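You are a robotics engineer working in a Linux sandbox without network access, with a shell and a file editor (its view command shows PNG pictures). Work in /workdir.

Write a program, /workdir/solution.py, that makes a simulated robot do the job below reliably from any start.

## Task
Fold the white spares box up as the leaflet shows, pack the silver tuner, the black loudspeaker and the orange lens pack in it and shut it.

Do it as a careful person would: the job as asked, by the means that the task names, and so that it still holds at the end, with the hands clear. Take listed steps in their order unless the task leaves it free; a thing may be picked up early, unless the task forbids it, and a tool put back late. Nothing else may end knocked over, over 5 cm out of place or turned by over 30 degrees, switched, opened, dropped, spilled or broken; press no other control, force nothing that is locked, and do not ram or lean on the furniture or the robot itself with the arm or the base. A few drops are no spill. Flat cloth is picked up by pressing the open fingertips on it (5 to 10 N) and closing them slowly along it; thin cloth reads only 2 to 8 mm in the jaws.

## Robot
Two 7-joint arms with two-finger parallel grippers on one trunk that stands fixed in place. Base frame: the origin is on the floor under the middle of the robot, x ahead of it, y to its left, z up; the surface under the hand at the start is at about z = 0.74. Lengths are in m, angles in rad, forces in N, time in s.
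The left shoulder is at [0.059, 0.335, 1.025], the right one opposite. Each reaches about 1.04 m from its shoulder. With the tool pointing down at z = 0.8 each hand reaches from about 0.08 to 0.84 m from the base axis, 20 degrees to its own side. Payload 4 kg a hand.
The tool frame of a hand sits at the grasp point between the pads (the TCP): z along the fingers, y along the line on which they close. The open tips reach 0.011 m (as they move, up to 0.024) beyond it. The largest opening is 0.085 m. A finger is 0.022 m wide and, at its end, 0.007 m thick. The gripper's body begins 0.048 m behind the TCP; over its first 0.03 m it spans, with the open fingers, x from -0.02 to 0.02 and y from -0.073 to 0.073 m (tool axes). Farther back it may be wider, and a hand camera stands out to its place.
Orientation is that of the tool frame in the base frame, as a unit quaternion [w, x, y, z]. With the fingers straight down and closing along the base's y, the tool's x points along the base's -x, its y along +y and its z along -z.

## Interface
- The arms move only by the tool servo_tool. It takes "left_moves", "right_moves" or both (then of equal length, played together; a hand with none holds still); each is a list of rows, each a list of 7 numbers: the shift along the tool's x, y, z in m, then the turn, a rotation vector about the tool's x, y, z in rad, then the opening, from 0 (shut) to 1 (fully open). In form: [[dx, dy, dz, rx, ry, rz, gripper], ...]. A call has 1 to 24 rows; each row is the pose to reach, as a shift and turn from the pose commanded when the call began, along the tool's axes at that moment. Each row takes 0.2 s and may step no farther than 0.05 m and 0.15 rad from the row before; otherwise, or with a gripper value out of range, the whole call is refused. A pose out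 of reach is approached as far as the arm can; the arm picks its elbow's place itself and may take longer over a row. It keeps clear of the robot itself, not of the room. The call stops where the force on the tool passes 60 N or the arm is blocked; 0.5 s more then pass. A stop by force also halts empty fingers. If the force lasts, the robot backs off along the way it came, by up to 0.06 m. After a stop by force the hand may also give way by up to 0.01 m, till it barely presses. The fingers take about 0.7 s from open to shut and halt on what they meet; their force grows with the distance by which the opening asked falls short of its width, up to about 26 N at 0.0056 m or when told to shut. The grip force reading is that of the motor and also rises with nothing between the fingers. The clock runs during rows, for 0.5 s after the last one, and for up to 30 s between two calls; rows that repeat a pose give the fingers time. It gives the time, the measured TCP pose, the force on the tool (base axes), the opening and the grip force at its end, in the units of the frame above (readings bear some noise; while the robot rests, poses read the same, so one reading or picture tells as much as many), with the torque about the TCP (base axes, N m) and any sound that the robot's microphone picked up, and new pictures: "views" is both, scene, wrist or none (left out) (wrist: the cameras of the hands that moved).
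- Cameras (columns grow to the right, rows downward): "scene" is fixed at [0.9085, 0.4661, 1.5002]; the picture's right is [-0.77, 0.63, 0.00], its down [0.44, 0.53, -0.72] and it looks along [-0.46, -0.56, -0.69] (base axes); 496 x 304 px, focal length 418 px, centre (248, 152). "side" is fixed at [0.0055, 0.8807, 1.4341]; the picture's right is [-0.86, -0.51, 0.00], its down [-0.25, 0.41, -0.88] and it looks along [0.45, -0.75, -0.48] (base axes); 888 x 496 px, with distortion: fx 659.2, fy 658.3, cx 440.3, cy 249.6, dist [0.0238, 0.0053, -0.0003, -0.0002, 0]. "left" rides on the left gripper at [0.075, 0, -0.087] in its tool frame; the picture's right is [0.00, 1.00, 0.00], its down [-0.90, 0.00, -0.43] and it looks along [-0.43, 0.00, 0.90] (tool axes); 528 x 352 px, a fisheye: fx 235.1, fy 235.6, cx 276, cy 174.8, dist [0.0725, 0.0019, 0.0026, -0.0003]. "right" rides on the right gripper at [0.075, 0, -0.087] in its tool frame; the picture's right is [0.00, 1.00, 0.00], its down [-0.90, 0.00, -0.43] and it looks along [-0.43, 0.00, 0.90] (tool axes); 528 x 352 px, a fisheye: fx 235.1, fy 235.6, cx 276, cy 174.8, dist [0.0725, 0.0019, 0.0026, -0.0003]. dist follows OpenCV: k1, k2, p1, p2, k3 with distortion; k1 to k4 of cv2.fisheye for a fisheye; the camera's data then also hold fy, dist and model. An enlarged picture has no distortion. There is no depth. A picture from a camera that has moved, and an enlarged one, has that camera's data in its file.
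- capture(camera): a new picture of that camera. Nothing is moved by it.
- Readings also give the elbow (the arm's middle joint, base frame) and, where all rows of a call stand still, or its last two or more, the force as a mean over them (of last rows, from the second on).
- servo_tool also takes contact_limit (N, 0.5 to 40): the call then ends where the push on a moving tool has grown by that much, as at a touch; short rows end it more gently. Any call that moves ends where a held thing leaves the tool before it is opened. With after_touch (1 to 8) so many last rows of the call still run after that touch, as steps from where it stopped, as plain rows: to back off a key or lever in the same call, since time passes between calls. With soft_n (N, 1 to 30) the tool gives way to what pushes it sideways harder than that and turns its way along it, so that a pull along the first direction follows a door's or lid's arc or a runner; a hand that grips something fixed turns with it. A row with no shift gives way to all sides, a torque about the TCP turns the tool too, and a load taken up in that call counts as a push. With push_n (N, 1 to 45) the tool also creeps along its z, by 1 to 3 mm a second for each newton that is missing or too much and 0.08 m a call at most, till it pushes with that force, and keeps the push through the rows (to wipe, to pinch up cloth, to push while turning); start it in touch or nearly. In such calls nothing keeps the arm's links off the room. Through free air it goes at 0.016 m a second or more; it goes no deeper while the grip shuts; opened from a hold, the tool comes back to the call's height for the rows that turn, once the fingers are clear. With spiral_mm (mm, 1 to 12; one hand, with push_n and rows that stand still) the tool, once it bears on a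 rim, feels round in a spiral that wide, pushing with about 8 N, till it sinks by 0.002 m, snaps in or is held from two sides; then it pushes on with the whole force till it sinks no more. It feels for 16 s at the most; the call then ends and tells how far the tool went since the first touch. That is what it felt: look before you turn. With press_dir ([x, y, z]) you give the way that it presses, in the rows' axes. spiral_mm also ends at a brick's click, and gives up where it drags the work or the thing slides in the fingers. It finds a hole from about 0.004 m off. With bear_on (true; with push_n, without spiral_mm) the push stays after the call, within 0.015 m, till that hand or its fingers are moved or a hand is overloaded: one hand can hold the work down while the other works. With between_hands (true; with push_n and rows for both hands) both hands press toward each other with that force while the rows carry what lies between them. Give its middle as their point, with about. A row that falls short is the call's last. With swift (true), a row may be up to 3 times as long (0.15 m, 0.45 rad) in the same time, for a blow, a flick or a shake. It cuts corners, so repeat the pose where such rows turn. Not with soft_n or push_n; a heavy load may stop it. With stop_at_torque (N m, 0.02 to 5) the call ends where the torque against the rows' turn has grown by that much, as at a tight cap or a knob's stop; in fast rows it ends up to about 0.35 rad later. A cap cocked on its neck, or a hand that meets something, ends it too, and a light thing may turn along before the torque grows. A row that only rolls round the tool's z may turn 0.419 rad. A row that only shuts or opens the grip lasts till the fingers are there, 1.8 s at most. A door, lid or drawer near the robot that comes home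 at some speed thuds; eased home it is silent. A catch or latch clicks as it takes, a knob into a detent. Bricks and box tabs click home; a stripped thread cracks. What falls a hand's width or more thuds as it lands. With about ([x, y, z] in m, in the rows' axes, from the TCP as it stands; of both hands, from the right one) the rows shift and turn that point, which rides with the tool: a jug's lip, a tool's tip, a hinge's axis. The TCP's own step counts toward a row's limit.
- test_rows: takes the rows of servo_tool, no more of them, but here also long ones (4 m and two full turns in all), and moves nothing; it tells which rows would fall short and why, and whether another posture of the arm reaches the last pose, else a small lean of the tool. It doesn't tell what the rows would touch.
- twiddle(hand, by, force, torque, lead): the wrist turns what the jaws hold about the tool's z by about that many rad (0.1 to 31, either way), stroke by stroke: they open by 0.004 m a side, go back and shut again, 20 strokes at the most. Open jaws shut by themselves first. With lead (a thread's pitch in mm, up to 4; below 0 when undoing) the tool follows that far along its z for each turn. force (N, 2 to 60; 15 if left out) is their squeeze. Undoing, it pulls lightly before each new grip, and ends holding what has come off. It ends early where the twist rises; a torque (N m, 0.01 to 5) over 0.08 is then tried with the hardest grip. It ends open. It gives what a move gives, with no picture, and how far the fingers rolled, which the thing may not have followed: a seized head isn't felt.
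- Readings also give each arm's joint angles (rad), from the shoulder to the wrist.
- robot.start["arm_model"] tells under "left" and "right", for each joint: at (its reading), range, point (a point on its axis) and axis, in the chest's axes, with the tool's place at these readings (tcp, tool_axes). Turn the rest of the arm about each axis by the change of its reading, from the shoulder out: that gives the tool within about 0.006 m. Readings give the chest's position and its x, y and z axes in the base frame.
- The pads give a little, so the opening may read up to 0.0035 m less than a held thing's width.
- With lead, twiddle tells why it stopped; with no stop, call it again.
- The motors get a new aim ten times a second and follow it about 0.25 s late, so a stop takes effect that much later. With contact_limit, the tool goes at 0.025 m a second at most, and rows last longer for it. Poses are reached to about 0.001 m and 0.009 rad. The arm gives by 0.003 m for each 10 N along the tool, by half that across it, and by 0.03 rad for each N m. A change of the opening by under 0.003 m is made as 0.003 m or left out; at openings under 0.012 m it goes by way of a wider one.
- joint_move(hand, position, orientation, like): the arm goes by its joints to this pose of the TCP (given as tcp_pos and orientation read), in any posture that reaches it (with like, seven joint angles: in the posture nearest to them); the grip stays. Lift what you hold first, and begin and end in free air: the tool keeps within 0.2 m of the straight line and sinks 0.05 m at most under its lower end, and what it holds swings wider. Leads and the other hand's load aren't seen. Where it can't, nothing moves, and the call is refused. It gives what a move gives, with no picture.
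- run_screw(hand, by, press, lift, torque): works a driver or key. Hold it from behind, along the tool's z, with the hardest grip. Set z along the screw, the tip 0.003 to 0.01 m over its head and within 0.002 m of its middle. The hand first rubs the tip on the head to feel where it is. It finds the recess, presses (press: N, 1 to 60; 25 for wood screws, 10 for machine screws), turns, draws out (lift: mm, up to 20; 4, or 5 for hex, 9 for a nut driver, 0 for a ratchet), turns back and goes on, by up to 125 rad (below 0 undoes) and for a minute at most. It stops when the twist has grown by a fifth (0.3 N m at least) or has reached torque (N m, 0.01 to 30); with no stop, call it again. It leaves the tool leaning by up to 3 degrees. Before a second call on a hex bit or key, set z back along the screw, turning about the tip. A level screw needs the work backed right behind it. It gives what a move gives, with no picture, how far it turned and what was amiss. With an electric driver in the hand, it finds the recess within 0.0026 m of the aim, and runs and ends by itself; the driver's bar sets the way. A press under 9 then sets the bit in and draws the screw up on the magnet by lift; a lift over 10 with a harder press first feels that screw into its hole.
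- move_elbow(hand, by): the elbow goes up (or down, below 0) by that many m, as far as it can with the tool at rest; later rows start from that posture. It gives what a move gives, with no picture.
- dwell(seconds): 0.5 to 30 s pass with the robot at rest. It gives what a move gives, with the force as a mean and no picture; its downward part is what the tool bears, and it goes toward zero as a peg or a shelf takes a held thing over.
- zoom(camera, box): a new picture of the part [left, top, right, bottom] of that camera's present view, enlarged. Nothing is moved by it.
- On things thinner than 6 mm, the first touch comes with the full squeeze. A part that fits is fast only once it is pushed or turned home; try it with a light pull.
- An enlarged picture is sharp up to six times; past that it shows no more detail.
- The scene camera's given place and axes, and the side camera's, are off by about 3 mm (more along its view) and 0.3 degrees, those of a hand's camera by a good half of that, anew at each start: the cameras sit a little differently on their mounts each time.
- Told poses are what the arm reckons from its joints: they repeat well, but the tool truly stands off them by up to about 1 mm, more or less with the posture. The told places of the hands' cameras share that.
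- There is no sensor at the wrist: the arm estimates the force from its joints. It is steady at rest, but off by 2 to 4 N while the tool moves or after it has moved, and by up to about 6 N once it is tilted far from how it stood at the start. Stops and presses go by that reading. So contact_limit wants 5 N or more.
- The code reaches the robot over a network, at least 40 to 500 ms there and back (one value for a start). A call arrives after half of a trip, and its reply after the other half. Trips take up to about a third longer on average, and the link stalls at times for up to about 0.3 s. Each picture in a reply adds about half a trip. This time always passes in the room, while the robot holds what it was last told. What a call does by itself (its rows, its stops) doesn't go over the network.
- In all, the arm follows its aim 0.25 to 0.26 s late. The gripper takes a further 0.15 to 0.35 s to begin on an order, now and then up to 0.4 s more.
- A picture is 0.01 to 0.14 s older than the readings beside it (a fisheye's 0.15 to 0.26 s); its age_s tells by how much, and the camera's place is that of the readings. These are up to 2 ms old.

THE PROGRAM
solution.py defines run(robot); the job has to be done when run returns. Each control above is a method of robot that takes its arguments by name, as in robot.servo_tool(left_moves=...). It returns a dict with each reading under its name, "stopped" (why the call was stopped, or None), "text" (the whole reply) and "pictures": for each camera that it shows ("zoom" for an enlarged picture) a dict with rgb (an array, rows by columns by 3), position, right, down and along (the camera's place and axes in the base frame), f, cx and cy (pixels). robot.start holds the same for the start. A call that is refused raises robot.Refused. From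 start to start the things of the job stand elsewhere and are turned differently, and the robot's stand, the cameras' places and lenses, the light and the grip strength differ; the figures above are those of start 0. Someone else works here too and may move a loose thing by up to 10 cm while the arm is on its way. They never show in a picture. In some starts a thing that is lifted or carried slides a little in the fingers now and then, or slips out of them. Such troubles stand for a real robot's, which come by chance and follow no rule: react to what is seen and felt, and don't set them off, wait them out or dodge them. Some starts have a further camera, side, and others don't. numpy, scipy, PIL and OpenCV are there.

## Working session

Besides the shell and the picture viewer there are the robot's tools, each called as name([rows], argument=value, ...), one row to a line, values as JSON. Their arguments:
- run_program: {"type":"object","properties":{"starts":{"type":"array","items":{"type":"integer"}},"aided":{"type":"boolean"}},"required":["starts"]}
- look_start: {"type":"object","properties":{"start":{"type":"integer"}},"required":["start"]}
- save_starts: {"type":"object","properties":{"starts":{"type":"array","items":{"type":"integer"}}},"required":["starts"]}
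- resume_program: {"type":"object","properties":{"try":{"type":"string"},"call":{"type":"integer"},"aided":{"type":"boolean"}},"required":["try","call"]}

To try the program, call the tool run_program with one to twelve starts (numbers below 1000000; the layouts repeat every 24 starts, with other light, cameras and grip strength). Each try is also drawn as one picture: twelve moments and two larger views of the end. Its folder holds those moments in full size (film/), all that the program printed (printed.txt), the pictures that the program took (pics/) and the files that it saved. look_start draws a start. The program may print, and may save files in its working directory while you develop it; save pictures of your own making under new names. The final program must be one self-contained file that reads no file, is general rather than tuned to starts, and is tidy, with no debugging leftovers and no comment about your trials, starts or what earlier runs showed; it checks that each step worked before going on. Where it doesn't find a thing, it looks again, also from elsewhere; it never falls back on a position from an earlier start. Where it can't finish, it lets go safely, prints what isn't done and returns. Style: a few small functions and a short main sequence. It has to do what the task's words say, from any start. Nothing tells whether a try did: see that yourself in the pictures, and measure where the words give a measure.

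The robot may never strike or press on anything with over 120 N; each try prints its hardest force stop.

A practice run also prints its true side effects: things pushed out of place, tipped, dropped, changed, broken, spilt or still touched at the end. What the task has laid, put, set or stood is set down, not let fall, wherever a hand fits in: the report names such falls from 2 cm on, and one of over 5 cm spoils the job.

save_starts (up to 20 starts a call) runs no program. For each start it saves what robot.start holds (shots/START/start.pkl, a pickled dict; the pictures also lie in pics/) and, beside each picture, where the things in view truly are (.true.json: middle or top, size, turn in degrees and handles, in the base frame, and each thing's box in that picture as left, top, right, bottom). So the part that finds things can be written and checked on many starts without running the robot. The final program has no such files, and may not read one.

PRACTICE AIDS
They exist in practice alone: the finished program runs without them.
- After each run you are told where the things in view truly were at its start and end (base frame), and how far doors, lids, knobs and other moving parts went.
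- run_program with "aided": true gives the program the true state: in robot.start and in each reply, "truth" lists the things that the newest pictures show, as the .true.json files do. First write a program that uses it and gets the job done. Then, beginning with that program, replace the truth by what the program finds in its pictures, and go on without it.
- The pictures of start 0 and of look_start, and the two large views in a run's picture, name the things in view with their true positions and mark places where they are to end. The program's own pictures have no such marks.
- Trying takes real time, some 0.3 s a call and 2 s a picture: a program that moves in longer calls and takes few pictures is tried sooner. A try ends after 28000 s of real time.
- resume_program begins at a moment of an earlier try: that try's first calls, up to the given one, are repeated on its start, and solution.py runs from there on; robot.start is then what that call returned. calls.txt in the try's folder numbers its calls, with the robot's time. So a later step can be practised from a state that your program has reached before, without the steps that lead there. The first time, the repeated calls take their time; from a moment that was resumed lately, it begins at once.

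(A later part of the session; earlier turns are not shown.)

```bash
cd /workdir; ls; wc -l src/*.py; cat src/p1_arms.py
```

```text
e.py
lib0.py
lib0_066.py
ops.py
ops_066.py
pics
runs
shots
solution.py
src
src_090
src_099
src_104
start0
tools
view
  107 src/dev.py
   15 src/e.py
  253 src/p1_arms.py
  233 src/p2_sight.py
  195 src/p3_cell.py
  393 src/p4_steps.py
  140 src/p5_main.py
 1336 total
"""Folds the spares box, packs it and shuts it.

Lengths are in mm and angles in degrees; heights count from the table top.
The box's frame lies in the middle of its base: +y points to the lid, -y to the
front, and +x to the side that faces the robot once the box is squared up.
A pose is [tip x, y, z, camera's bearing, lean x, lean y, opening].
"""
import contextlib
import re

import cv2
import numpy as np
from scipy.spatial.transform import Rotation

TABLE = np.array([0, 0, 740.0])
UP = np.array([0, 0, 1.0])
HANDS = ("left", "right")
SHOULDER = {"left": np.array([59, 335, 285.0]), "right": np.array([59, -335, 285.0])}
WRIST_STOP = {"left": 145, "right": 215}
WRIST_BACK, WRIST_FOLD, WRIST_REACH = 334, 250, 722
READY = {"left": ([0.49, 0.22, 1.0], [-0.2, 0.5, -0.6, 1.5, 0.3, 1.2, 2.7]),
         "right": ([0.48, -0.21, 1.0], [-0.3, 0.5, -0.9, 1.5, 0.4, 1.3, 2.5])}
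OPEN = 85
TIP_CORNERS = np.array([[x, y, 0.0] for x in (-11, 11) for y in (-7, 7)])


class Trouble(Exception):
    """A move did not go as meant; the step may be tried again."""


class Unfinished(Exception):
    """A step could not be done."""


# ---------------------------------------------------------------- geometry

def cos(angle):
    return np.cos(np.radians(angle))


def sin(angle):
    return np.sin(np.radians(angle))


def unit(bearing):
    return np.array([cos(bearing), sin(bearing), 0.0])


def turn(axis, angle):
    return Rotation.from_rotvec(np.asarray(axis, float) * angle, degrees=True).as_matrix()


def wrap(angle, period=360):
    return (angle + period / 2) % period - period / 2


def stance(camera, lean=0, towards=0):
    """A hand with its camera at one bearing and its wrist leaning towards another."""
    return np.array([camera, *lean * unit(towards)[:2]])


def tool_axes(held):
    camera, lean_x, lean_y = held
    return turn([-lean_y, lean_x, 0], 1) @ turn(UP, camera) @ np.diag([1, -1, -1])


def stance_of(axes):
    up = -axes[:, 2]
    lean = np.degrees(np.arccos(np.clip(up[2], -1, 1)))
    towards = np.degrees(np.arctan2(up[1], up[0]))
    camera = turn(unit(towards + 90), -lean) @ axes[:, 0]
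    return stance(np.degrees(np.arctan2(camera[1], camera[0])), lean, towards)


def tip_length(opening):
    """How far the fingertips reach beyond the TCP."""
    return np.sqrt(57.15 ** 2 - (opening / 2 - 4.9) ** 2) - 32.6


def shifted(pose, by):
    return np.array([*pose[:3] + by, *pose[3:]])


def raised(pose, height):
    return np.array([*pose[:2], max(pose[2], height), *pose[3:]])


def opened(pose, opening):
    return np.array([*pose[:6], min(opening, OPEN)])


class Place:
    """A frame on the table."""

    def __init__(self, x=0.0, y=0.0, yaw=0.0):
        self.x, self.y, self.yaw = x, y, yaw

    def world(self, points):
        return np.asarray(points, float) @ turn(UP, self.yaw).T + [self.x, self.y, 0]

    def local(self, points):
        return (np.asarray(points, float) - [self.x, self.y, 0]) @ turn(UP, self.yaw)

    def pose(self, tip, held, opening=0):
        lean = turn(UP, self.yaw)[:2, :2] @ held[1:]
        return np.array([*self.world(tip), held[0] + self.yaw, *lean, opening])

    def touch(self, point, held, push=-UP):
        """The pose in which shut fingertips, going along push, meet the point with their leading edge."""
        corners = TIP_CORNERS @ tool_axes(held).T
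        lead = np.exp(corners @ push)
        return self.pose(point - lead @ corners / lead.sum(), held)


WORLD = Place()


# ---------------------------------------------------------------- arms

class Arms:
    def __init__(self, robot):
        self.robot, self.reading = robot, robot.start
        self.aim = {hand: self.measured(hand, self.width(hand)) for hand in HANDS}

    def width(self, hand):
        return min(OPEN, self.reading[hand + "_gripper_width"] * 1000)

    def holds(self, hand):
        return self.width(hand) > self.aim[hand][6] + 6

    def force(self, hand):
        return np.array(self.reading[hand + "_contact_force"])

    def measured(self, hand, opening=None):
        opening = self.aim[hand][6] if opening is None else opening
        axes = Rotation.from_quat(np.roll(self.reading[hand + "_orientation"], -1)).as_matrix()
        tcp = np.array(self.reading[hand + "_tcp_pos"]) * 1000 - TABLE
        return self.unwound(hand, [*tcp + axes[:, 2] * tip_length(opening), *stance_of(axes), opening])

    def tip(self, hand):
        return self.measured(hand)[:3]

    def give(self, hand):
        """How far the tip is pushed off its aim."""
        return self.tip(hand) - self.aim[hand][:3]

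    @staticmethod
    def unwound(hand, pose):
        """The same pose, with the bearing counted from the stop of that wrist."""
        pose = np.array(pose, float)
        pose[3] = (pose[3] - WRIST_STOP[hand]) % 360 + WRIST_STOP[hand]
        return pose

    @staticmethod
    def wrist(hand, pose):
        """Where the wrist is, from the shoulder."""
        return pose[:3] - tool_axes(pose[3:6])[:, 2] * WRIST_BACK - SHOULDER[hand]

    def reaches(self, hand, pose):
        return np.linalg.norm(self.wrist(hand, pose)) <= WRIST_REACH

    def eased(self, hand, pose):
        """The pose, leaning towards the shoulder or away from it as far as the arm needs to reach it."""
        pose = self.unwound(hand, pose)
        for _ in range(100):
            wrist = self.wrist(hand, pose)
            lacking = np.clip(np.linalg.norm(wrist), WRIST_FOLD, WRIST_REACH) - np.linalg.norm(wrist)
            if not lacking:
                break
            pose[4:6] += 0.5 * np.sign(lacking) * wrist[:2] / np.linalg.norm(wrist[:2])
        return pose

    def get_ready(self):
        """Takes both arms to the posture from which their wrists turn as far as the job needs."""
        for hand, (position, joints) in READY.items():
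            self.reading = self.robot.joint_move(hand=hand, position=position, orientation=[0, 0, 1, 0], like=joints)
            self.aim[hand] = self.measured(hand)

    def rows(self, ways, step):
        """The poses of the ways, cut into steps that the arms take together."""
        last, rows = {hand: self.aim[hand] for hand in ways}, []
        for i in range(max(map(len, ways.values()))):
            goal = {hand: self.eased(hand, way[min(i, len(way) - 1)]) for hand, way in ways.items()}
            gaps = [goal[hand] - last[hand] for hand in ways]
            count = int(max(max(np.linalg.norm(gap[:3]) / step, np.linalg.norm(gap[3:6]) / 7) for gap in gaps)) + 1
            for share in np.arange(1, count + 1) / count:
                rows.append({hand: (last[hand] + (goal[hand] - last[hand]) * share, goal[hand][6]) for hand in ways})
            last = goal
        return rows

    def relative(self, hand, pose, opening):
        """A pose as a row of servo_tool."""
        aim = self.aim[hand]
        base, axes = tool_axes(aim[3:6]), tool_axes(pose[3:6])
        shift = pose[:3] - axes[:, 2] * tip_length(pose[6]) - aim[:3] + base[:, 2] * tip_length(aim[6])
        spin = Rotation.from_matrix(base.T @ axes).as_rotvec()
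        return [float(value) for value in (*shift @ base / 1000, *spin, opening / OPEN)]

    def move(self, step=32, carrying=False, gently=False, **ways):
        """Takes one hand or both through lists of poses, at most step mm in a row."""
        rows, options = self.rows(ways, step), {"contact_limit": 10} if gently else {}
        while rows:
            part = rows[:24]
            moves = {hand + "_moves": [self.relative(hand, *row[hand]) for row in part] for hand in part[0]}
            self.reading = self.robot.servo_tool(**moves, **options)
            text, stopped = self.reading["text"], self.reading["stopped"]
            if not stopped and "out of reach" not in text:
                self.aim.update({hand: pose for hand, (pose, _) in part[-1].items()})
                rows = rows[24:]
                continue
            done = max(0, int((re.findall(r"row (\d+)", text) or [1])[0]) - 1)
            before = {hand: (pose, pose[6]) for hand, pose in self.aim.items()}
            rows = [{**before, **row} for row in rows[min(done, len(rows) - 1):]]
            self.aim.update({hand: self.measured(hand, rows[0][hand][1]) for hand in (HANDS if stopped else ways)})
            lost = "left the tool" in (stopped or "")
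            if gently and not lost:
                return
            if carrying or not lost:
                raise Trouble(stopped or "a pose is out of reach")

    def seek(self, hand, pose, limit=30, tries=3):
        """Makes up for the give of the arm, until the tip is at the pose or the force at the limit."""
        for _ in range(tries):
            error = pose[:3] - self.tip(hand)
            if np.linalg.norm(error) < 1.2 or np.linalg.norm(self.force(hand)) > limit:
                return
            self.move(**{hand: [shifted(self.aim[hand], error)] * 2})

    def over(self, hand, pose, height=85):
        """A way to the pose that keeps the tip at that height or above."""
        way = [raised(self.aim[hand], height), raised(pose, height), pose]
        return way[int(self.aim[hand][2] >= height):len(way) - int(pose[2] >= height)]

    def wait(self, seconds):
        self.reading = self.robot.dwell(seconds=seconds)

    def bulk(self):
        """Balls (centre, radius) that cover both arms."""
        balls = []
        for hand in HANDS:
            pose = self.measured(hand, self.width(hand))
            tip, axes, jaw = pose[:3], tool_axes(pose[3:6]), pose[6] / 2
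            parts = [((0, side * (jaw + out), -back), size) for side in (-1, 1)
                     for out, back, size in ((3, 8, 15), (8, 25, 17), (14, 45, 20))]
            parts += [((0, side * (30 + jaw / 2), -70), 27) for side in (-1, 0, 1)]
            parts += [((0, 0, -back), 50) for back in range(110, 340, 35)]
            parts += [((70, 0, -115), 40), ((55, 0, -185), 55)]
            balls += [(tip + axes @ offset, size) for offset, size in parts]
            elbow = np.array(self.reading[hand + "_elbow"]) * 1000 - TABLE
            balls += [(centre, 60) for centre in np.linspace(tip - axes[:, 2] * WRIST_BACK, elbow, 8)]
        return balls
```

```bash
cd /workdir; cat src/p4_steps.py
```

```text
# ---------------------------------------------------------------- moving the box

def between(start, goal, share):
    return Place(start.x + (goal.x - start.x) * share, start.y + (goal.y - start.y) * share,
                 start.yaw + wrap(goal.yaw - start.yaw) * share)


def slide_blank(cell, goal):
    """Slides the flat blank over the table, with a corner of each open fingertip resting in one of its slots."""
    def pose(share, height):
        return opened(between(cell.place, goal, share).touch([0, -76.3, height], stance(-90, 40, 90)), OPEN)

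    cell.move(right=cell.over("right", pose(0, 60)))
    cell.confirm("right")
    cell.move(right=[pose(0, 6)])
    cell.seek("right", pose(0, 6))
    cell.move(step=15, right=[pose(0, -9)] * 2)
    cell.move(step=15, right=[pose(share, -9) for share in (0.25, 0.5, 0.75, 1, 1)])
    cell.move(right=[shifted(cell.aim["right"], (pose(1, 0)[:3] - cell.tip("right")) * [1, 1, 0])])
    cell.box.update(x=goal.x, y=goal.y, yaw=goal.yaw)


def slide_tray(cell, goal):
    """Slides the tray over the table by its front wall."""
    def pose(share, opening, height=25):
        return between(cell.place, goal, share).pose([0, -78.5, height], stance(0), opening)

    cell.move(left=cell.over("left", pose(0, 35, 75)))
    cell.confirm("right")
    cell.move(left=[pose(0, 35), pose(0, 0), pose(0, 0), pose(0, 0)])
    try:
        cell.move(step=20, carrying=True, left=[pose(share, 0) for share in (0.5, 1, 1)])
    finally:
        cell.move(left=[opened(cell.aim["left"], 35)] * 3)
    cell.box.update(x=goal.x, y=goal.y, yaw=goal.yaw)


def work_place(cell):
    """Where the box stands square to the robot, with room for the arms between it, the things and the wall."""
    x = cell.edge + (160 if cell.edge < 420 else 100)
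    if len(cell.packed) == len(THINGS):
        return Place(x, max(cell.box["y"], cell.end + 720), 180)
    y, room, breadth = (-135, 265, 230) if cell.flat() else (-20, 170, 200)
    for thing in cell.things.values():
        if abs(thing["x"] - x) < breadth:
            y = min(y, thing["y"] - room * np.sqrt(1 - ((thing["x"] - x) / breadth) ** 2))
    return Place(x, y, 180)


# ---------------------------------------------------------------- folding

OFF_MIDDLE = -15  # the left hand works the front here, which leaves room for the right one beside it


def fold(cell, name, to, stay=0):
    """The right hand folds a flat panel up and on past the angle at which it is to stand, while the left holds."""
    _, crease, bearing, outline = PANELS[name]
    out = unit(bearing)
    length = max(np.subtract(outline, crease) @ out[:2])
    middle = np.array([crease[0], crease[1] or {"side": 10, "wing": 210}[name.split()[1]], 0.0])
    upright = stance(-270 if name == "flap" else -180)
    leaning = stance(upright[0], 20 * (name != "flap"), 90)

    def at(radius, height, held=upright):
        return cell.place.touch(middle + out * radius + UP * height, held, -out - UP)

    def arc(angle, radius, held=upright):
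        return at(radius * cos(angle) + HALF_CARD * sin(angle), radius * sin(angle) + HALF_CARD * (1 - cos(angle)), held)

    cell.move(right=cell.over("right", at(length + 15, 5)))
    middle += out * crack(cell, at, length, turn(UP, cell.box["yaw"]) @ out)
    radius = length - 10
    cell.move(step=12, right=[at(length + 5, 2), at(length - 5, 3), at(length - 9, 9), at(length - 16, 16)]
              + [arc(angle, radius) for angle in (50, 70)]
              + [arc(angle, radius, leaning) for angle in np.linspace(90, to, 6)])
    cell.seek("right", arc(to, radius, leaning))
    if stay:
        cell.wait(stay)
    cell.move(right=[arc(angle, radius, leaning) for angle in np.linspace(to, 85, 4)[1:]] + [at(10, 70, leaning)])


def crack(cell, at, length, out):
    """Presses on the edge of a flat panel and lifts it by friction, so that a finger then fits under it.

    Gives how much farther out than expected the edge was met; no edge is met where the panel is already up.
    """
    for force in (18, 21, 24):
        cell.move(right=[at(length + 15, 5), at(length + 15, -1), at(length + 6, -1)])
        pose = at(length - 12, -1)
        for _ in range(5):
            cell.move(step=8, right=[pose])
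            offset = (cell.tip("right") - at(length, 0)[:3]) @ out
            lacking, height = force - cell.force("right") @ out, cell.tip("right")[2]
            if offset < -10:
                return 0
            if lacking < 1.5 and height < 0.6:
                break
            pose = shifted(pose, -out * np.clip(0.8 * lacking, 0, 8) - UP * max(0, height + 0.3))
        radius = length - cell.give("right") @ out
        cell.move(step=12, right=[at(offset + radius * cos(angle), radius * sin(angle)) for angle in (15, 35, 55)])
        lifted = np.linalg.norm(cell.give("right")) > 2.5
        cell.move(step=20, right=[at(offset + length * 0.7 + 8, length * 0.7 + 5), at(offset + length + 8, 8)])
        if lifted:
            return offset
    raise Trouble("an edge could not be lifted")


def sweep_ear(cell, hand, name, held, to=166):
    """Shut fingertips sweep an ear round its upright crease."""
    x, y = SIGN[name.split()[0]], 1 if "back" in name else -1
    finger = np.vstack([TIP_CORNERS, TIP_CORNERS * [0.64, 2.1, 1] - UP * 15]) @ tool_axes(held).T
    way = []
    for angle in [-75, -40, *np.linspace(0, to, 10)]:
        along, push = np.array([-x * sin(angle), y * cos(angle), 0]), np.array([-x * cos(angle), -y * sin(angle), 0])
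        lead = np.exp(finger @ push / 2)
        point = np.array([x * 89, y * 78.3, 0]) + along * 42 - push * HALF_CARD - lead @ finger / lead.sum()
        way.append(cell.place.pose([*point[:2], 9 - finger[:4, 2].min()], held))
    cell.move(**{hand: cell.over(hand, way[0])})
    cell.move(step=20, **{hand: way[1:] + way[-1:]})
    cell.move(**{hand: way[-2:-6:-1] + [raised(way[-5], 80)]})


def hold(cell, hand, spot, held):
    cell.move(**{hand: cell.over(hand, cell.place.touch([*spot, 75], held))})
    cell.confirm("right")
    cell.press(hand, spot, held)


def hold_base(cell, hand):
    hold(cell, hand, *(((0, -20), stance(0, 35, -90)) if hand == "left" else ((OFF_MIDDLE, 40), stance(-270, 15, 90))))


def raise_sides(cell, names):
    hold_base(cell, "left")
    for name in names:
        fold(cell, name, 163)


def turn_back_ears(cell, names):
    hold_base(cell, "left")
    for name in names:
        sweep_ear(cell, "right", name, stance(-180, 8, 90))


def turn_front_ears(cell, names):
    hold_base(cell, "right")
    for name in names:
        sweep_ear(cell, "left", name, stance(0, 8, -90))


def astride(cell, y, z, lean, opening, inset=0):
    """The left hand, leaning to the front, with the tip of its inner pad at (y, z)."""
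    across = np.array([0, cos(lean), sin(lean)])
    return cell.place.pose([OFF_MIDDLE, y, z] - across * (opening / 2 + inset), stance(180, lean, -90), opening)


def raise_front(cell):
    """The left hand lifts the free edge by friction, then gets under it and raises the front wall."""
    def edge(y, z):
        return cell.place.touch([OFF_MIDDLE, y, z], stance(270), unit(90) - UP)

    if cell.box["front wall"] < 25:
        cell.move(left=cell.over("left", edge(-194, 15)))
        cell.move(step=8, left=[edge(-192, 6), edge(-190, -1.5), edge(-173.5, -2), edge(-173.5, -2)])
        cell.move(step=6, left=[edge(*point) for point in ((-172.5, 14), (-168, 26), (-160, 36), (-153, 39))])
        cell.move(left=[edge(-175, 25), edge(-195, 25), astride(cell, -192, 25, 35, 0, 5), astride(cell, -192, 10, 35, 0, 5)])
    else:
        cell.move(left=cell.over("left", astride(cell, -160, 10, 35, 0, 5)))
    cell.move(step=10, left=[astride(cell, y, z, 35, opening, 5) for y, z, opening in (
        (-160, 10, 0), (-152, 24, 0), (-141, 46, 0), (-118, 64, 30), (-94, 72, 52), (-68, 76, 52), (-50, 74, 52))])


def roll_front(cell, _):
    """The left hand rolls the inner wall over the ears and holds it there while the right one presses its tabs home."""
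    def on_fold(height):
        return cell.place.touch([69, -77, height], stance(-270, 30, 0))

    def beside():
        return cell.place.pose([95, 10, 90], stance(-270, 12, 0))

    hold_base(cell, "right")
    raise_front(cell)
    for y, z, lean in ((-48, 60, 35), (-48, 48, 33), (-51, 37, 25), (-57, 28, 14), (-54, 19, 6), (-50, 11, 2), (-49, 4, 0),
                       (-54, 6, 0), (-60, 8, -2), (-64, 10, -3), (-68, 12, -4), (-73, 11, -5)):
        opening = (y + 83.2 + max(lean / 20, -0.6 * lean)) / cos(lean)
        cell.move(step=5, left=[astride(cell, y, z, lean, opening)] * 2)
    try:
        cell.move(left=[astride(cell, -77, 9, -5, 8)] * 3)
        cell.release()
        cell.move(right=[raised(cell.aim["right"], 80), beside(), on_fold(75), on_fold(58)])
        for depth in (45, 38, 31, 24, 17):
            cell.move(step=4, right=[on_fold(depth)] * 2)
            if cell.force("right")[2] > 34:
                break
    finally:
        cell.move(left=[cell.place.pose([OFF_MIDDLE, -78, 12], stance(180), OPEN)] * 5)
        cell.move(right=[raised(cell.measured("right"), 80), beside()])


# ---------------------------------------------------------------- the lid

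def behind(cell, point, normal, lean):
    """The right hand's shut fingertips, leaning to the right, against a face of the lid or the back wall."""
    return cell.place.touch(point, stance(-180, lean, 90), normal)


def raise_back(cell, _, tilt=45):
    """The left hand tips the tray by its front wall, and the right one folds the back wall up from below."""
    pivot = np.array([0, -83.0, 0])

    def pinch(angle, opening=0, height=20):
        return cell.place.pose(pivot + turn(unit(0), angle) @ [0, 4.5, height], stance(0, angle, -90), opening)

    def wall(angle, lean, gap=0):
        point = on_panel("back wall", [0, 109.5, -HALF_CARD - gap], {"back wall": angle})
        return behind(cell, pivot + turn(unit(0), tilt) @ (point - pivot), turn(unit(0), angle + tilt) @ UP, lean)

    cell.move(left=cell.over("left", pinch(0, 35, 75)))
    cell.confirm("right")
    cell.move(left=[pinch(0, 35), pinch(0), pinch(0), pinch(0)], right=[cell.place.pose([0, 350, 110], stance(-180, 15, 90))])
    try:
        if cell.width("left") < 5:
            raise Trouble("the front wall was missed")
        cell.move(carrying=True, left=[pinch(angle) for angle in np.linspace(0, tilt, 9)[1:]])
        cell.move(carrying=True, right=[cell.place.pose([0, 190, 110], stance(-180, 50, 90)), wall(0, 72, 22)])
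        way = [wall(angle, 72 - 0.65 * angle) for angle in (0, 15, 30, 45, 60, 75, 93)]
        cell.move(step=12, carrying=True, right=way + way[-1:])
        cell.move(right=way[-2:2:-1] + [wall(45, 40, 60)])
    finally:
        cell.move(right=[cell.place.pose([0, 350, 200], stance(-180, 14, 90))])
        cell.move(left=[pinch(angle) for angle in np.linspace(tilt, 0, 9)] + [pinch(0), pinch(0, 30), pinch(0, 30), pinch(0, 30)])


def press_front(cell):
    """Presses the front wall's rolled top down, so that its tabs sit fully home."""
    rim = cell.place.pose([0, -77, 52], stance(0))
    cell.move(left=cell.over("left", raised(rim, 60)))
    cell.move(step=4, left=[shifted(rim, -UP * 22)] * 3)


def fold_lid_panels(cell, names):
    """The left hand pins the lid to the table, and the right one folds its wings and its flap."""
    held = stance(0, 35, -90)

    def on_lid(angle):
        return cell.place.touch([0, 81.5 + 113.5 * cos(angle), 113.5 * sin(angle) + 3], held)

    cell.confirm("right")
    cell.move(left=cell.over("left", on_lid(cell.box["back wall"] + 25), 120), right=[cell.place.pose([0, 340, 200], stance(-180, 10, 90))])
    cell.move(step=15, left=[on_lid(angle) for angle in np.linspace(cell.box["back wall"], 1, 4)])
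    cell.press("left", (0, 195), held)
    try:
        for name in names:
            fold(cell, name, *((102, 0) if name == "flap" else (171, 4)))
    finally:
        cell.release()
        cell.move(right=[raised(cell.measured("right"), 90), cell.place.pose([0, 350, 150], stance(-180, 10, 90))])
        cell.move(step=15, left=[on_lid(angle) for angle in (0, 10, 20, 30, 45, 60)])


# ---------------------------------------------------------------- packing and shutting

SQUEEZE = 6  # the opening asked of jaws that hold a thing


def gaping(grip):
    return opened(grip, grip[6] + 28 if grip[6] < 45 else OPEN)


def finger_room(cell, name, grip):
    """How far the fingers, gaping round a thing, keep from the box's walls and from the other things; 14 is plenty."""
    fingers = grip[:3] + np.outer([-0.5, 0.5], tool_axes(grip[3:6])[:, 1]) * gaping(grip)[6]

    def outside(place, length, width, *_):
        return (abs(place.local(fingers)[:, :2]) - [length / 2, width / 2]).max(axis=1)

    return min(14, *abs(outside(cell.place, 174, 158)) - 15,
               *(outside(place_of(thing), *thing["size"]).min() for other, thing in cell.things.items() if other != name))


def grip_on(cell, name):
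    """The left hand's pose on a thing: upright, across it if there is room; far off, leaning about the jaws' line."""
    thing, (length, width, _) = cell.things[name], THINGS[name][0]
    spot = np.array([thing["x"], thing["y"], thing["z"] + 4.0])
    grips = [WORLD.pose(spot + unit(thing["yaw"] + 90) * aside, stance(wrap(thing["yaw"] + across, 180)), size)
             for across, size, aside in ((0, width, 0), (90, length, 0), (90, length, 8), (90, length, -8))]
    if cell.reaches("left", grips[0]):
        return max(grips, key=lambda grip: finger_room(cell, name, grip))
    away = np.degrees(np.arctan2(*(spot - SHOULDER["left"])[1::-1]))
    camera = away + wrap(thing["yaw"] - away, 90)
    for lean in range(5, 55):
        pose = WORLD.pose(spot + UP * 10 * sin(lean), stance(camera, lean, camera + 180),
                          width if abs(wrap(camera - thing["yaw"], 180)) < 45 else length)
        if cell.reaches("left", raised(pose, 45)):
            return pose
    raise Unfinished(f"the {name} lies out of reach")


def grasp(cell, grip):
    """Comes down round a thing, as far as its neighbours allow, and grips it; gives the pose of the grip."""
    cell.move(left=cell.over("left", raised(gaping(grip), 60), 75))
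    cell.move(step=8, gently=True, left=[gaping(grip)])
    height = cell.tip("left")[2]
    if height > 27:
        raise Trouble("a finger came down on something")
    if height > grip[2] + 7:
        grip = raised(grip, height + 2)
        cell.move(left=[gaping(grip)])
    cell.move(left=[opened(grip, SQUEEZE)] * 5)
    if not cell.holds("left"):
        raise Trouble("nothing is in the jaws")
    return grip


def take_to(cell, goal, height):
    """Carries the thing in the left hand by way of the box's front to the goal, and lowers it till it bears."""
    front = np.array([*cell.place.world([0, -130, height]), *goal[3:]])
    cell.move(step=25, carrying=True, left=[raised(cell.aim["left"], height), front, raised(goal, height)])
    cell.confirm("right")
    cell.move(step=8, carrying=True, gently=True, left=[goal])
    if cell.tip("left")[2] > height - 39:
        raise Trouble("something is in the way")
    if not cell.holds("left"):
        raise Trouble("the thing has slipped")


def clear_spot(cell, name, grip):
    """The pose that sets a thing down in front of the box, away from the others."""
    def room(spot):
        return min([90] + [apart(thing, located(spot)) for other, thing in cell.things.items() if other != name])

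    height = grip[2] - cell.things[name]["z"] - 2
    return np.array([*max((cell.place.world([x, -165, height]) for x in (0, -70, 50, -130)), key=room), *grip[3:]])


def move_thing(cell, name):
    """Puts a thing in its place in the box or, from a grip that doesn't fit in there, down in front of the box."""
    grip = grip_on(cell, name)
    fits = not grip[4:6].any() and grip[6] < 45
    goal = cell.place.pose([*THINGS[name][1], 5], stance(180)) if fits else clear_spot(cell, name, grip)
    cell.handled.add(name)
    grip = opened(grasp(cell, grip), SQUEEZE)
    height = grip[2] + 66
    try:
        take_to(cell, opened(goal, SQUEEZE), height)
    except Trouble:
        if cell.holds("left"):
            cell.move(step=25, carrying=True, left=cell.over("left", raised(grip, height), height))
            cell.move(step=8, gently=True, left=[grip])
        raise
    if fits:
        cell.packed.add(name)


def carry(cell, name):
    """Takes a last look at a thing on the table and moves it."""
    cell.move(left=cell.over("left", opened(raised(grip_on(cell, name), 75), OPEN)))
    cell.confirm("right")
    seen = cell.fit_thing(cell.photo("left"), name, cell.things[name])
    if not seen:
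        raise Trouble(f"the {name} is no longer there")
    cell.things[name] = seen
    move_thing(cell, name)


def shut(cell):
    """The right hand swings the lid over; the left one backs the tray, tucks the flap in and presses the lid down."""
    def lid(wall, angle, along, lean, gap=0):
        point = on_panel("lid", [0, 130.5 + along, -HALF_CARD - gap], {"back wall": wall, "lid": angle})
        return behind(cell, point, turn(unit(0), wall + angle) @ UP, lean)

    def front(y, z, lean=12):
        held = stance(270, lean, -90)
        return cell.place.pose([0, y, z] + tool_axes(held)[:, 0] * 11, held)

    cell.move(left=cell.over("left", front(-112, 70, 25)))
    cell.confirm("right")
    cell.move(left=[front(-108, 25, 25)], right=cell.over("right", cell.place.pose([0, 335, 45], stance(-180, 25, 90)), 150))
    cell.move(left=[front(-84, 25, 25)], right=[cell.place.pose([0, 290, 40], stance(-180, 45, 90)), lid(24, 0, 145, 58, 18)])
    cell.move(step=20, right=[lid(35, 0, 145, 58), lid(45, 0, 140, 60), lid(55, 0, 130, 62), lid(60, 0, 80, 62), lid(65, 0, 45, 58)])
    cell.move(step=10, right=[lid(78, 0, 40, 52), lid(89, 0, 40, 45), lid(89, 15, 40, 45), lid(89, 30, 42, 40),
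                              lid(89, 45, 45, 30), lid(89, 58, 48, 30), lid(89, 72, 50, 30)])
    cell.seek("right", lid(90, 73, 50, 30), 15)
    cell.move(left=[front(-125, 25, 25), front(-125, 56)])
    cell.move(step=8, left=[front(-67, 56)] * 2)
    cell.move(step=4, right=[lid(90, 85, 50, 30)] * 2)
    cell.seek("right", lid(90, 83, 50, 30), 22, 4)
    cell.move(left=[front(-95, 58), front(-95, 100), front(-50, 100), front(-50, 85)])
    cell.move(step=8, gently=True, left=[front(-50, 51)])
    if cell.tip("left")[2] > 52:
        raise Trouble("the lid has not gone all the way down")
```

```bash
cd /workdir; cat src/p3_cell.py src/p5_main.py
```

```text
# ---------------------------------------------------------------- the work cell

WHOLE_TABLE = (150, -800), (1050, 480)


class Cell(Arms):
    """The arms, with what is known of the box and the things."""

    def __init__(self, robot):
        super().__init__(robot)
        self.box, self.things, self.edge, self.end = dict.fromkeys(PANELS, 0.0), {}, 0, 0
        self.mounting = {hand: np.zeros(3) for hand in HANDS}
        self.holder, self.home, self.look = None, None, None
        self.handled, self.packed = set(), set()

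    @property
    def place(self):
        """The box's frame; a held box goes along with the holding finger."""
        x, y = 0, 0
        if self.holder:
            x, y = (self.tip(self.holder["hand"]) - self.holder["from"])[:2]
        return Place(self.box["x"] + x, self.box["y"] + y, self.box["yaw"])

    def flat(self):
        """Whether the front of the box still lies open."""
        return self.box["inner wall"] < 45

    def photo(self, hand):
        """Takes a picture; gives a function that lays it out on a patch of the table."""
        picture = self.robot.capture(camera=hand)["pictures"][hand]
        balls, mounting = self.bulk(), tool_axes(self.measured(hand)[3:6]) @ self.mounting[hand]
        return lambda low, high, cell: View(picture, balls, low, high, cell, mounting, self.edge + 4)

    def fit_box(self, photo, guesses, steps):
        """The state that explains the photo best, starting from each guess, and how well it agrees."""
        eye = photo(*WHOLE_TABLE, 8).eye
        ground = np.vstack([on_ground(eye, face) for guess in guesses for face in box_faces(guess)])
        view = photo(ground.min(axis=0) - 45, ground.max(axis=0) + 45, 0.8)
        card = view.card()
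        state, _ = max((view.fit(card, box_faces, guess, steps) for guess in guesses), key=lambda fit: fit[1])
        return state, view.agreement(card, box_faces(state))

    def overlook(self):
        """The pose from which the right hand's camera sees the whole box against the table."""
        middle = 70 if self.flat() else 90 if self.box["lid"] < 45 else 150
        lean = np.clip((self.box["x"] - 480) / 3.5, 6, 22)
        return self.place.pose([20 + 3.6 * lean, middle, 200], stance(-180, lean, 0))

    def aside(self):
        """Where the left hand waits."""
        return self.place.pose([0, -270, 150], stance(40, 15, -90))

    def stand_back(self):
        """Takes the right hand behind the lid, from where its camera still sees the box."""
        self.move(right=self.over("right", self.place.pose([0, 335, 200], stance(-180, 10, 90))))

    def inspect(self, expected=None):
        """Looks at the box from above and measures its place and the angles of the panels named."""
        expected = expected or {}
        steps = {"x": 4, "y": 4, "yaw": 2, **dict.fromkeys(expected, 12)}
        before, self.box = self.box, {**self.box, **expected}
        for _ in range(3):
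            self.move(left=self.over("left", self.aside()), right=self.over("right", self.overlook()))
            photo = self.photo("right")
            shapes = [{**self.box, **{name: before[name] + share * (expected[name] - before[name]) for name in expected}}
                      for share in (1, 0.5, 0)]
            state, agreement = self.fit_box(photo, shapes if expected else shapes[:1], steps)
            if agreement > 0.45 and apart(state, self.box) < 40:
                self.box, self.look = state, (photo, dict(state))
                return
            view = photo(*WHOLE_TABLE, 4)
            places = likely_places(view, view.card(), box_faces, self.box, self.box["yaw"] + np.arange(-60, 61, 6))
            self.box = next((place for place in places if apart(place, before) < 160), self.box)
        raise Unfinished("the box cannot be made out")

    def confirm(self, hand):
        """Checks, just before a hand meets the box, that it is still where it was seen."""
        state, _ = self.fit_box(self.photo(hand), [self.box], {"x": 8, "y": 8})
        if apart(state, self.box) > 9:
            raise Trouble("the box has been moved")

    def calibrate(self):
        """Finds how the right camera sits on its mount, from two opposite views of the flat blank."""
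        errors = []
        for camera in (170 - self.box["yaw"], -10 - self.box["yaw"]):
            self.move(right=[self.place.pose(unit(camera) * -25 + [0, 70, 220], stance(camera))])
            state, _ = self.fit_box(self.photo("right"), [{**self.box, "z": 0}], {"x": 4, "y": 4, "yaw": 2, "z": 4})
            errors.append(np.array([state["x"], state["y"], state["z"]]))
        error = (errors[1] - errors[0] * [1, 1, -1]) / 2
        if np.linalg.norm(error) > 15:
            raise Trouble("the blank has been moved")
        self.mounting["right"] -= error @ tool_axes(self.measured("right")[3:6])

    def shapes(self, name):
        """The ways in which a thing may lie: flat or, once it has been handled, on its side."""
        length, width, height = THINGS[name][0]
        sizes = [(length, width, height), (length, height, width)]
        return [{"size": size, "z": 0} for size in sizes[:1 + (name in self.handled)]]

    def round_box(self, photo, low, high, cell):
        """A patch of the table, with the part that the box hides left out."""
        view = photo(low, high, cell)
        view.seen &= cv2.dilate(view.outline(box_faces(self.box)), np.ones((int(6 / cell) | 1,) * 2)) == 0
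        return view

    def fit_thing(self, photo, name, guess):
        """The place of a thing near the guess, or None."""
        view = self.round_box(photo, (guess["x"] - 100, guess["y"] - 100), (guess["x"] + 100, guess["y"] + 100), 0.8)
        colour = name.split()[0]
        evidence = (view.solid() + view.coloured(colour)) / 2
        for shape in self.shapes(name):
            fits = (view.fit(evidence, block_faces, {**guess, **shape, "yaw": yaw}, {"x": 6, "y": 6, "yaw": 12})
                    for yaw in range(0, 180, 45))
            state, _ = max(fits, key=lambda fit: fit[1])
            if view.shows(colour, block_faces(state)):
                return state
        return None

    def spot(self, photo, name):
        """The place of a thing that lies in full view anywhere on the table, or None."""
        view = photo(*WHOLE_TABLE, 4)
        own = np.uint8(self.round_box(photo, *WHOLE_TABLE, 4).coloured(name.split()[0]) > 0)
        hidden = ~view.seen & (view.x > self.edge + 8)
        *_, sizes, middles = cv2.connectedComponentsWithStats(cv2.morphologyEx(own, cv2.MORPH_OPEN, np.ones((2, 2))) | hidden)
        guesses = [located(view.low + middle * view.cell)
                   for middle, size in zip(middles, sizes[:, cv2.CC_STAT_AREA] * view.cell ** 2) if 400 < size < 6500]
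        guesses.sort(key=lambda guess: apart(guess, self.box))
        return next(filter(None, (self.fit_thing(photo, name, guess) for guess in guesses)), None)

    def newcomer(self, earlier, name):
        """The place of a thing that has come to lie in the box since that earlier look, or None."""
        if apart(earlier[1], self.box) > 15:
            return None
        old, new = (photo((box["x"] - 110, box["y"] - 110), (box["x"] + 109.5, box["y"] + 109.5), 1)
                    for photo, box in (earlier, self.look))
        fresh = np.clip((new.edges() - cv2.dilate(old.edges(), np.ones((7, 7)))) / 0.2 - 0.2, 0, 1)
        guesses = (likely_places(new, fresh, top_edges, {**shape, "z": 3}, range(0, 180, 4), 0)[0] for shape in self.shapes(name))
        state, _ = max((new.fit(fresh, top_edges, guess, {"x": 3, "y": 3}) for guess in guesses), key=lambda fit: fit[1])
        inside = max(abs(self.place.local([state["x"], state["y"], 0]))) < 80
        return state if inside and fresh[new.outline(top_edges(state)) > 0].mean() > 0.15 else None

    def search(self, names):
        """Looks over the left part of the table from several places till these things are found."""
        self.things = {}
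        for out, left, camera in ((190, 110, 90), (230, 0, 110), (120, 220, 90), (230, 130, 200), (130, 100, 0)):
            if all(name in self.things for name in names):
                return
            self.move(left=self.over("left", WORLD.pose([self.edge + out, left, 260], stance(camera))))
            photo = self.photo("left")
            found = {name: self.spot(photo, name) for name in names if name not in self.things}
            self.things.update({name: state for name, state in found.items() if state})

    def survey(self):
        """Finds the table's edge, the flat blank and the things."""
        views = [View(self.robot.start["pictures"][hand], self.bulk(), *WHOLE_TABLE, 4) for hand in HANDS]
        self.get_ready()
        for x, y in ((420, -200), (600, -250), (520, -50)):
            self.move(left=[WORLD.pose([450, 250, 260], stance(180))], right=[WORLD.pose([x, y, 260], stance(170), OPEN)])
            views.append(self.photo("right")(*WHOLE_TABLE, 4))
            edge, end = table_bounds(views)
            card = np.clip(sum(view.card() for view in views), -1, 1) * (views[0].x > edge)
            self.box = likely_places(views[-1], card, box_faces, self.box, range(0, 360, 6))[0]
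            if card[views[-1].outline(box_faces(self.box)) > 0].mean() > 0.7:
                self.edge, self.end = edge, end
                return self.search(THINGS)
        raise Unfinished("the flat box was not found")

    def press(self, hand, spot, held, force=32):
        """Pins the box to the table with shut fingertips, without pushing it sideways."""
        pose = self.place.touch([*spot, 3], held)
        home = (SHOULDER[hand] - pose[:3]) * [1, 1, 0]
        dive = (0.3 * home / np.linalg.norm(home) - UP) * 19
        self.move(step=20, **{hand: [shifted(pose, UP * 2), shifted(pose, dive), shifted(pose, dive)]})
        felt = self.force(hand)
        dive = dive + felt * [0.6, 0.6, 0]
        dive *= np.clip(force / max(felt[2], 1), 0.8, 35 / np.linalg.norm(dive))
        self.move(**{hand: [shifted(pose, dive)] * 2})
        self.holder = {"hand": hand, "from": self.tip(hand)}

    def release(self):
        """From now on the box no longer goes along with the finger that held it."""
        place, self.holder = self.place, None
        self.box.update(x=place.x, y=place.y)

    def let_go(self):
        """Opens jaws that hold something and takes both hands straight up, clear of the box."""
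        self.release()
        for hand in HANDS:
            if self.holds(hand):
                self.move(**{hand: [opened(self.aim[hand], self.width(hand) + 9)] * 4})
        with contextlib.suppress(Trouble):
            self.move(**{hand: [raised(self.measured(hand), z) for z in (self.tip(hand)[2] + 6, 90)] for hand in HANDS})
        self.aim.update({hand: self.measured(hand) for hand in HANDS if np.linalg.norm(self.give(hand)) > 6})


# ---------------------------------------------------------------- the job

def attempt(cell, action, *arguments):
    """Does the action and takes the hands off the box; tells whether it went through."""
    try:
        action(cell, *arguments)
        return True
    except Trouble as trouble:
        print(f"{action.__name__}: {trouble}")
        return False
    finally:
        cell.let_go()


def off(cell, place, distance, angle):
    """Whether the box is farther than that from the place."""
    return apart(cell.box, vars(place)) > distance or abs(wrap(cell.box["yaw"] - place.yaw)) > angle


def square_up(cell):
    """Slides the box to where both hands reach all of it."""
    cell.home = work_place(cell)
    for _ in range(5):
        if not off(cell, cell.home, 12, 3):
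            return
        attempt(cell, slide_blank if cell.flat() else slide_tray, cell.home)
        cell.inspect()
    raise Unfinished("the box would not slide to where both hands reach it")


def keep_square(cell):
    if off(cell, cell.home, 45, 12):
        square_up(cell)


def ensure(cell, action, goals, also=None):
    """Repeats the action till the panels stand as they should.

    goals: {panel: (least angle, usual angle)}; also: usual angles of other panels that the action moves.
    """
    pending = list(goals)
    for _ in range(5):
        keep_square(cell)
        attempt(cell, action, pending)
        cell.inspect({**{name: usual for name, (_, usual) in goals.items()}, **(also or {})})
        pending = [name for name, (least, _) in goals.items() if cell.box[name] < least]
        if not pending:
            return
    raise Unfinished("the box's " + " and ".join(pending) + " would not fold")


def both(panel, value):
    return {f"{side} {panel}": value for side in SIGN}


def find_all(cell):
    cell.survey()
    attempt(cell, Cell.calibrate)
    cell.inspect()
    square_up(cell)


def fold_tray(cell):
    ensure(cell, raise_sides, both("side", (78, 87)), {**both("front ear", -35), **both("back ear", -35)})
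    ensure(cell, turn_back_ears, both("back ear", (25, 85)), both("side", 86))
    ensure(cell, turn_front_ears, both("front ear", (25, 85)), both("side", 85))
    ensure(cell, roll_front, {"front wall": (78, 90)}, {"wall top": 88, "inner wall": 90})
    cell.box.update({"front wall": 90, "wall top": 88, "inner wall": 90, **both("side", 89), **both("front ear", 90)})


def fold_lid(cell):
    square_up(cell)
    ensure(cell, raise_back, {"back wall": (15, 26)})
    attempt(cell, press_front)
    ensure(cell, fold_lid_panels, {**both("wing", (89, 98)), "flap": (35, 52)}, {"back wall": 24})


def retrieve(cell, name, earlier):
    """Takes up a thing that has dropped into the box since that earlier look; one that won't come stays there."""
    for tries_left in (3, 2, 1, 0):
        cell.inspect()
        dropped = cell.newcomer(earlier, name)
        if not dropped:
            return
        cell.things[name] = dropped
        cell.stand_back()
        if tries_left and attempt(cell, move_thing, name):
            return
    cell.packed.add(name)


def pack(cell):
    """Packs the things: first those that gave the least trouble, and of these the nearest."""
    failures, name, earlier = dict.fromkeys(THINGS, 0), None, None
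    for _ in range(16):
        loose = [name for name in THINGS if name not in cell.packed]
        if not loose:
            return
        cell.stand_back()
        cell.search(loose)
        if name in loose and name not in cell.things:
            retrieve(cell, name, earlier)
            name = None
        elif not cell.things:
            break
        elif off(cell, cell.home, 45, 12) or cell.box["y"] > work_place(cell).y + 25:
            square_up(cell)
        else:
            name = min(cell.things, key=lambda name: (failures[name], apart(cell.things[name], located(SHOULDER["left"]))))
            earlier = cell.look
            failures[name] += not attempt(cell, carry, name)
        cell.inspect()
    raise Unfinished("not packed: " + ", ".join(loose))


def close(cell):
    square_up(cell)
    attempt(cell, press_front)
    for _ in range(5):
        keep_square(cell)
        pressed = attempt(cell, shut)
        cell.inspect({"back wall": 88, "lid": 92, "flap": 88})
        if pressed and cell.box["back wall"] + cell.box["lid"] > 171:
            return
    raise Unfinished("the lid would not stay down")


def run(robot):
    cell = Cell(robot)
    steps = [(find_all, "squaring up the blank"), (fold_tray, "folding the tray"), (fold_lid, "folding the lid"),
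             (pack, "packing"), (close, "shutting the box")]
    try:
        while steps:
            steps[0][0](cell)
            steps.pop(0)
        print("The box is folded, packed and shut.")
    except (Trouble, Unfinished, robot.Refused) as problem:
        print(f"Stopped: {problem}. Not done: " + ", ".join(words for _, words in steps))
        with contextlib.suppress(Trouble, robot.Refused):
            cell.let_go()
```

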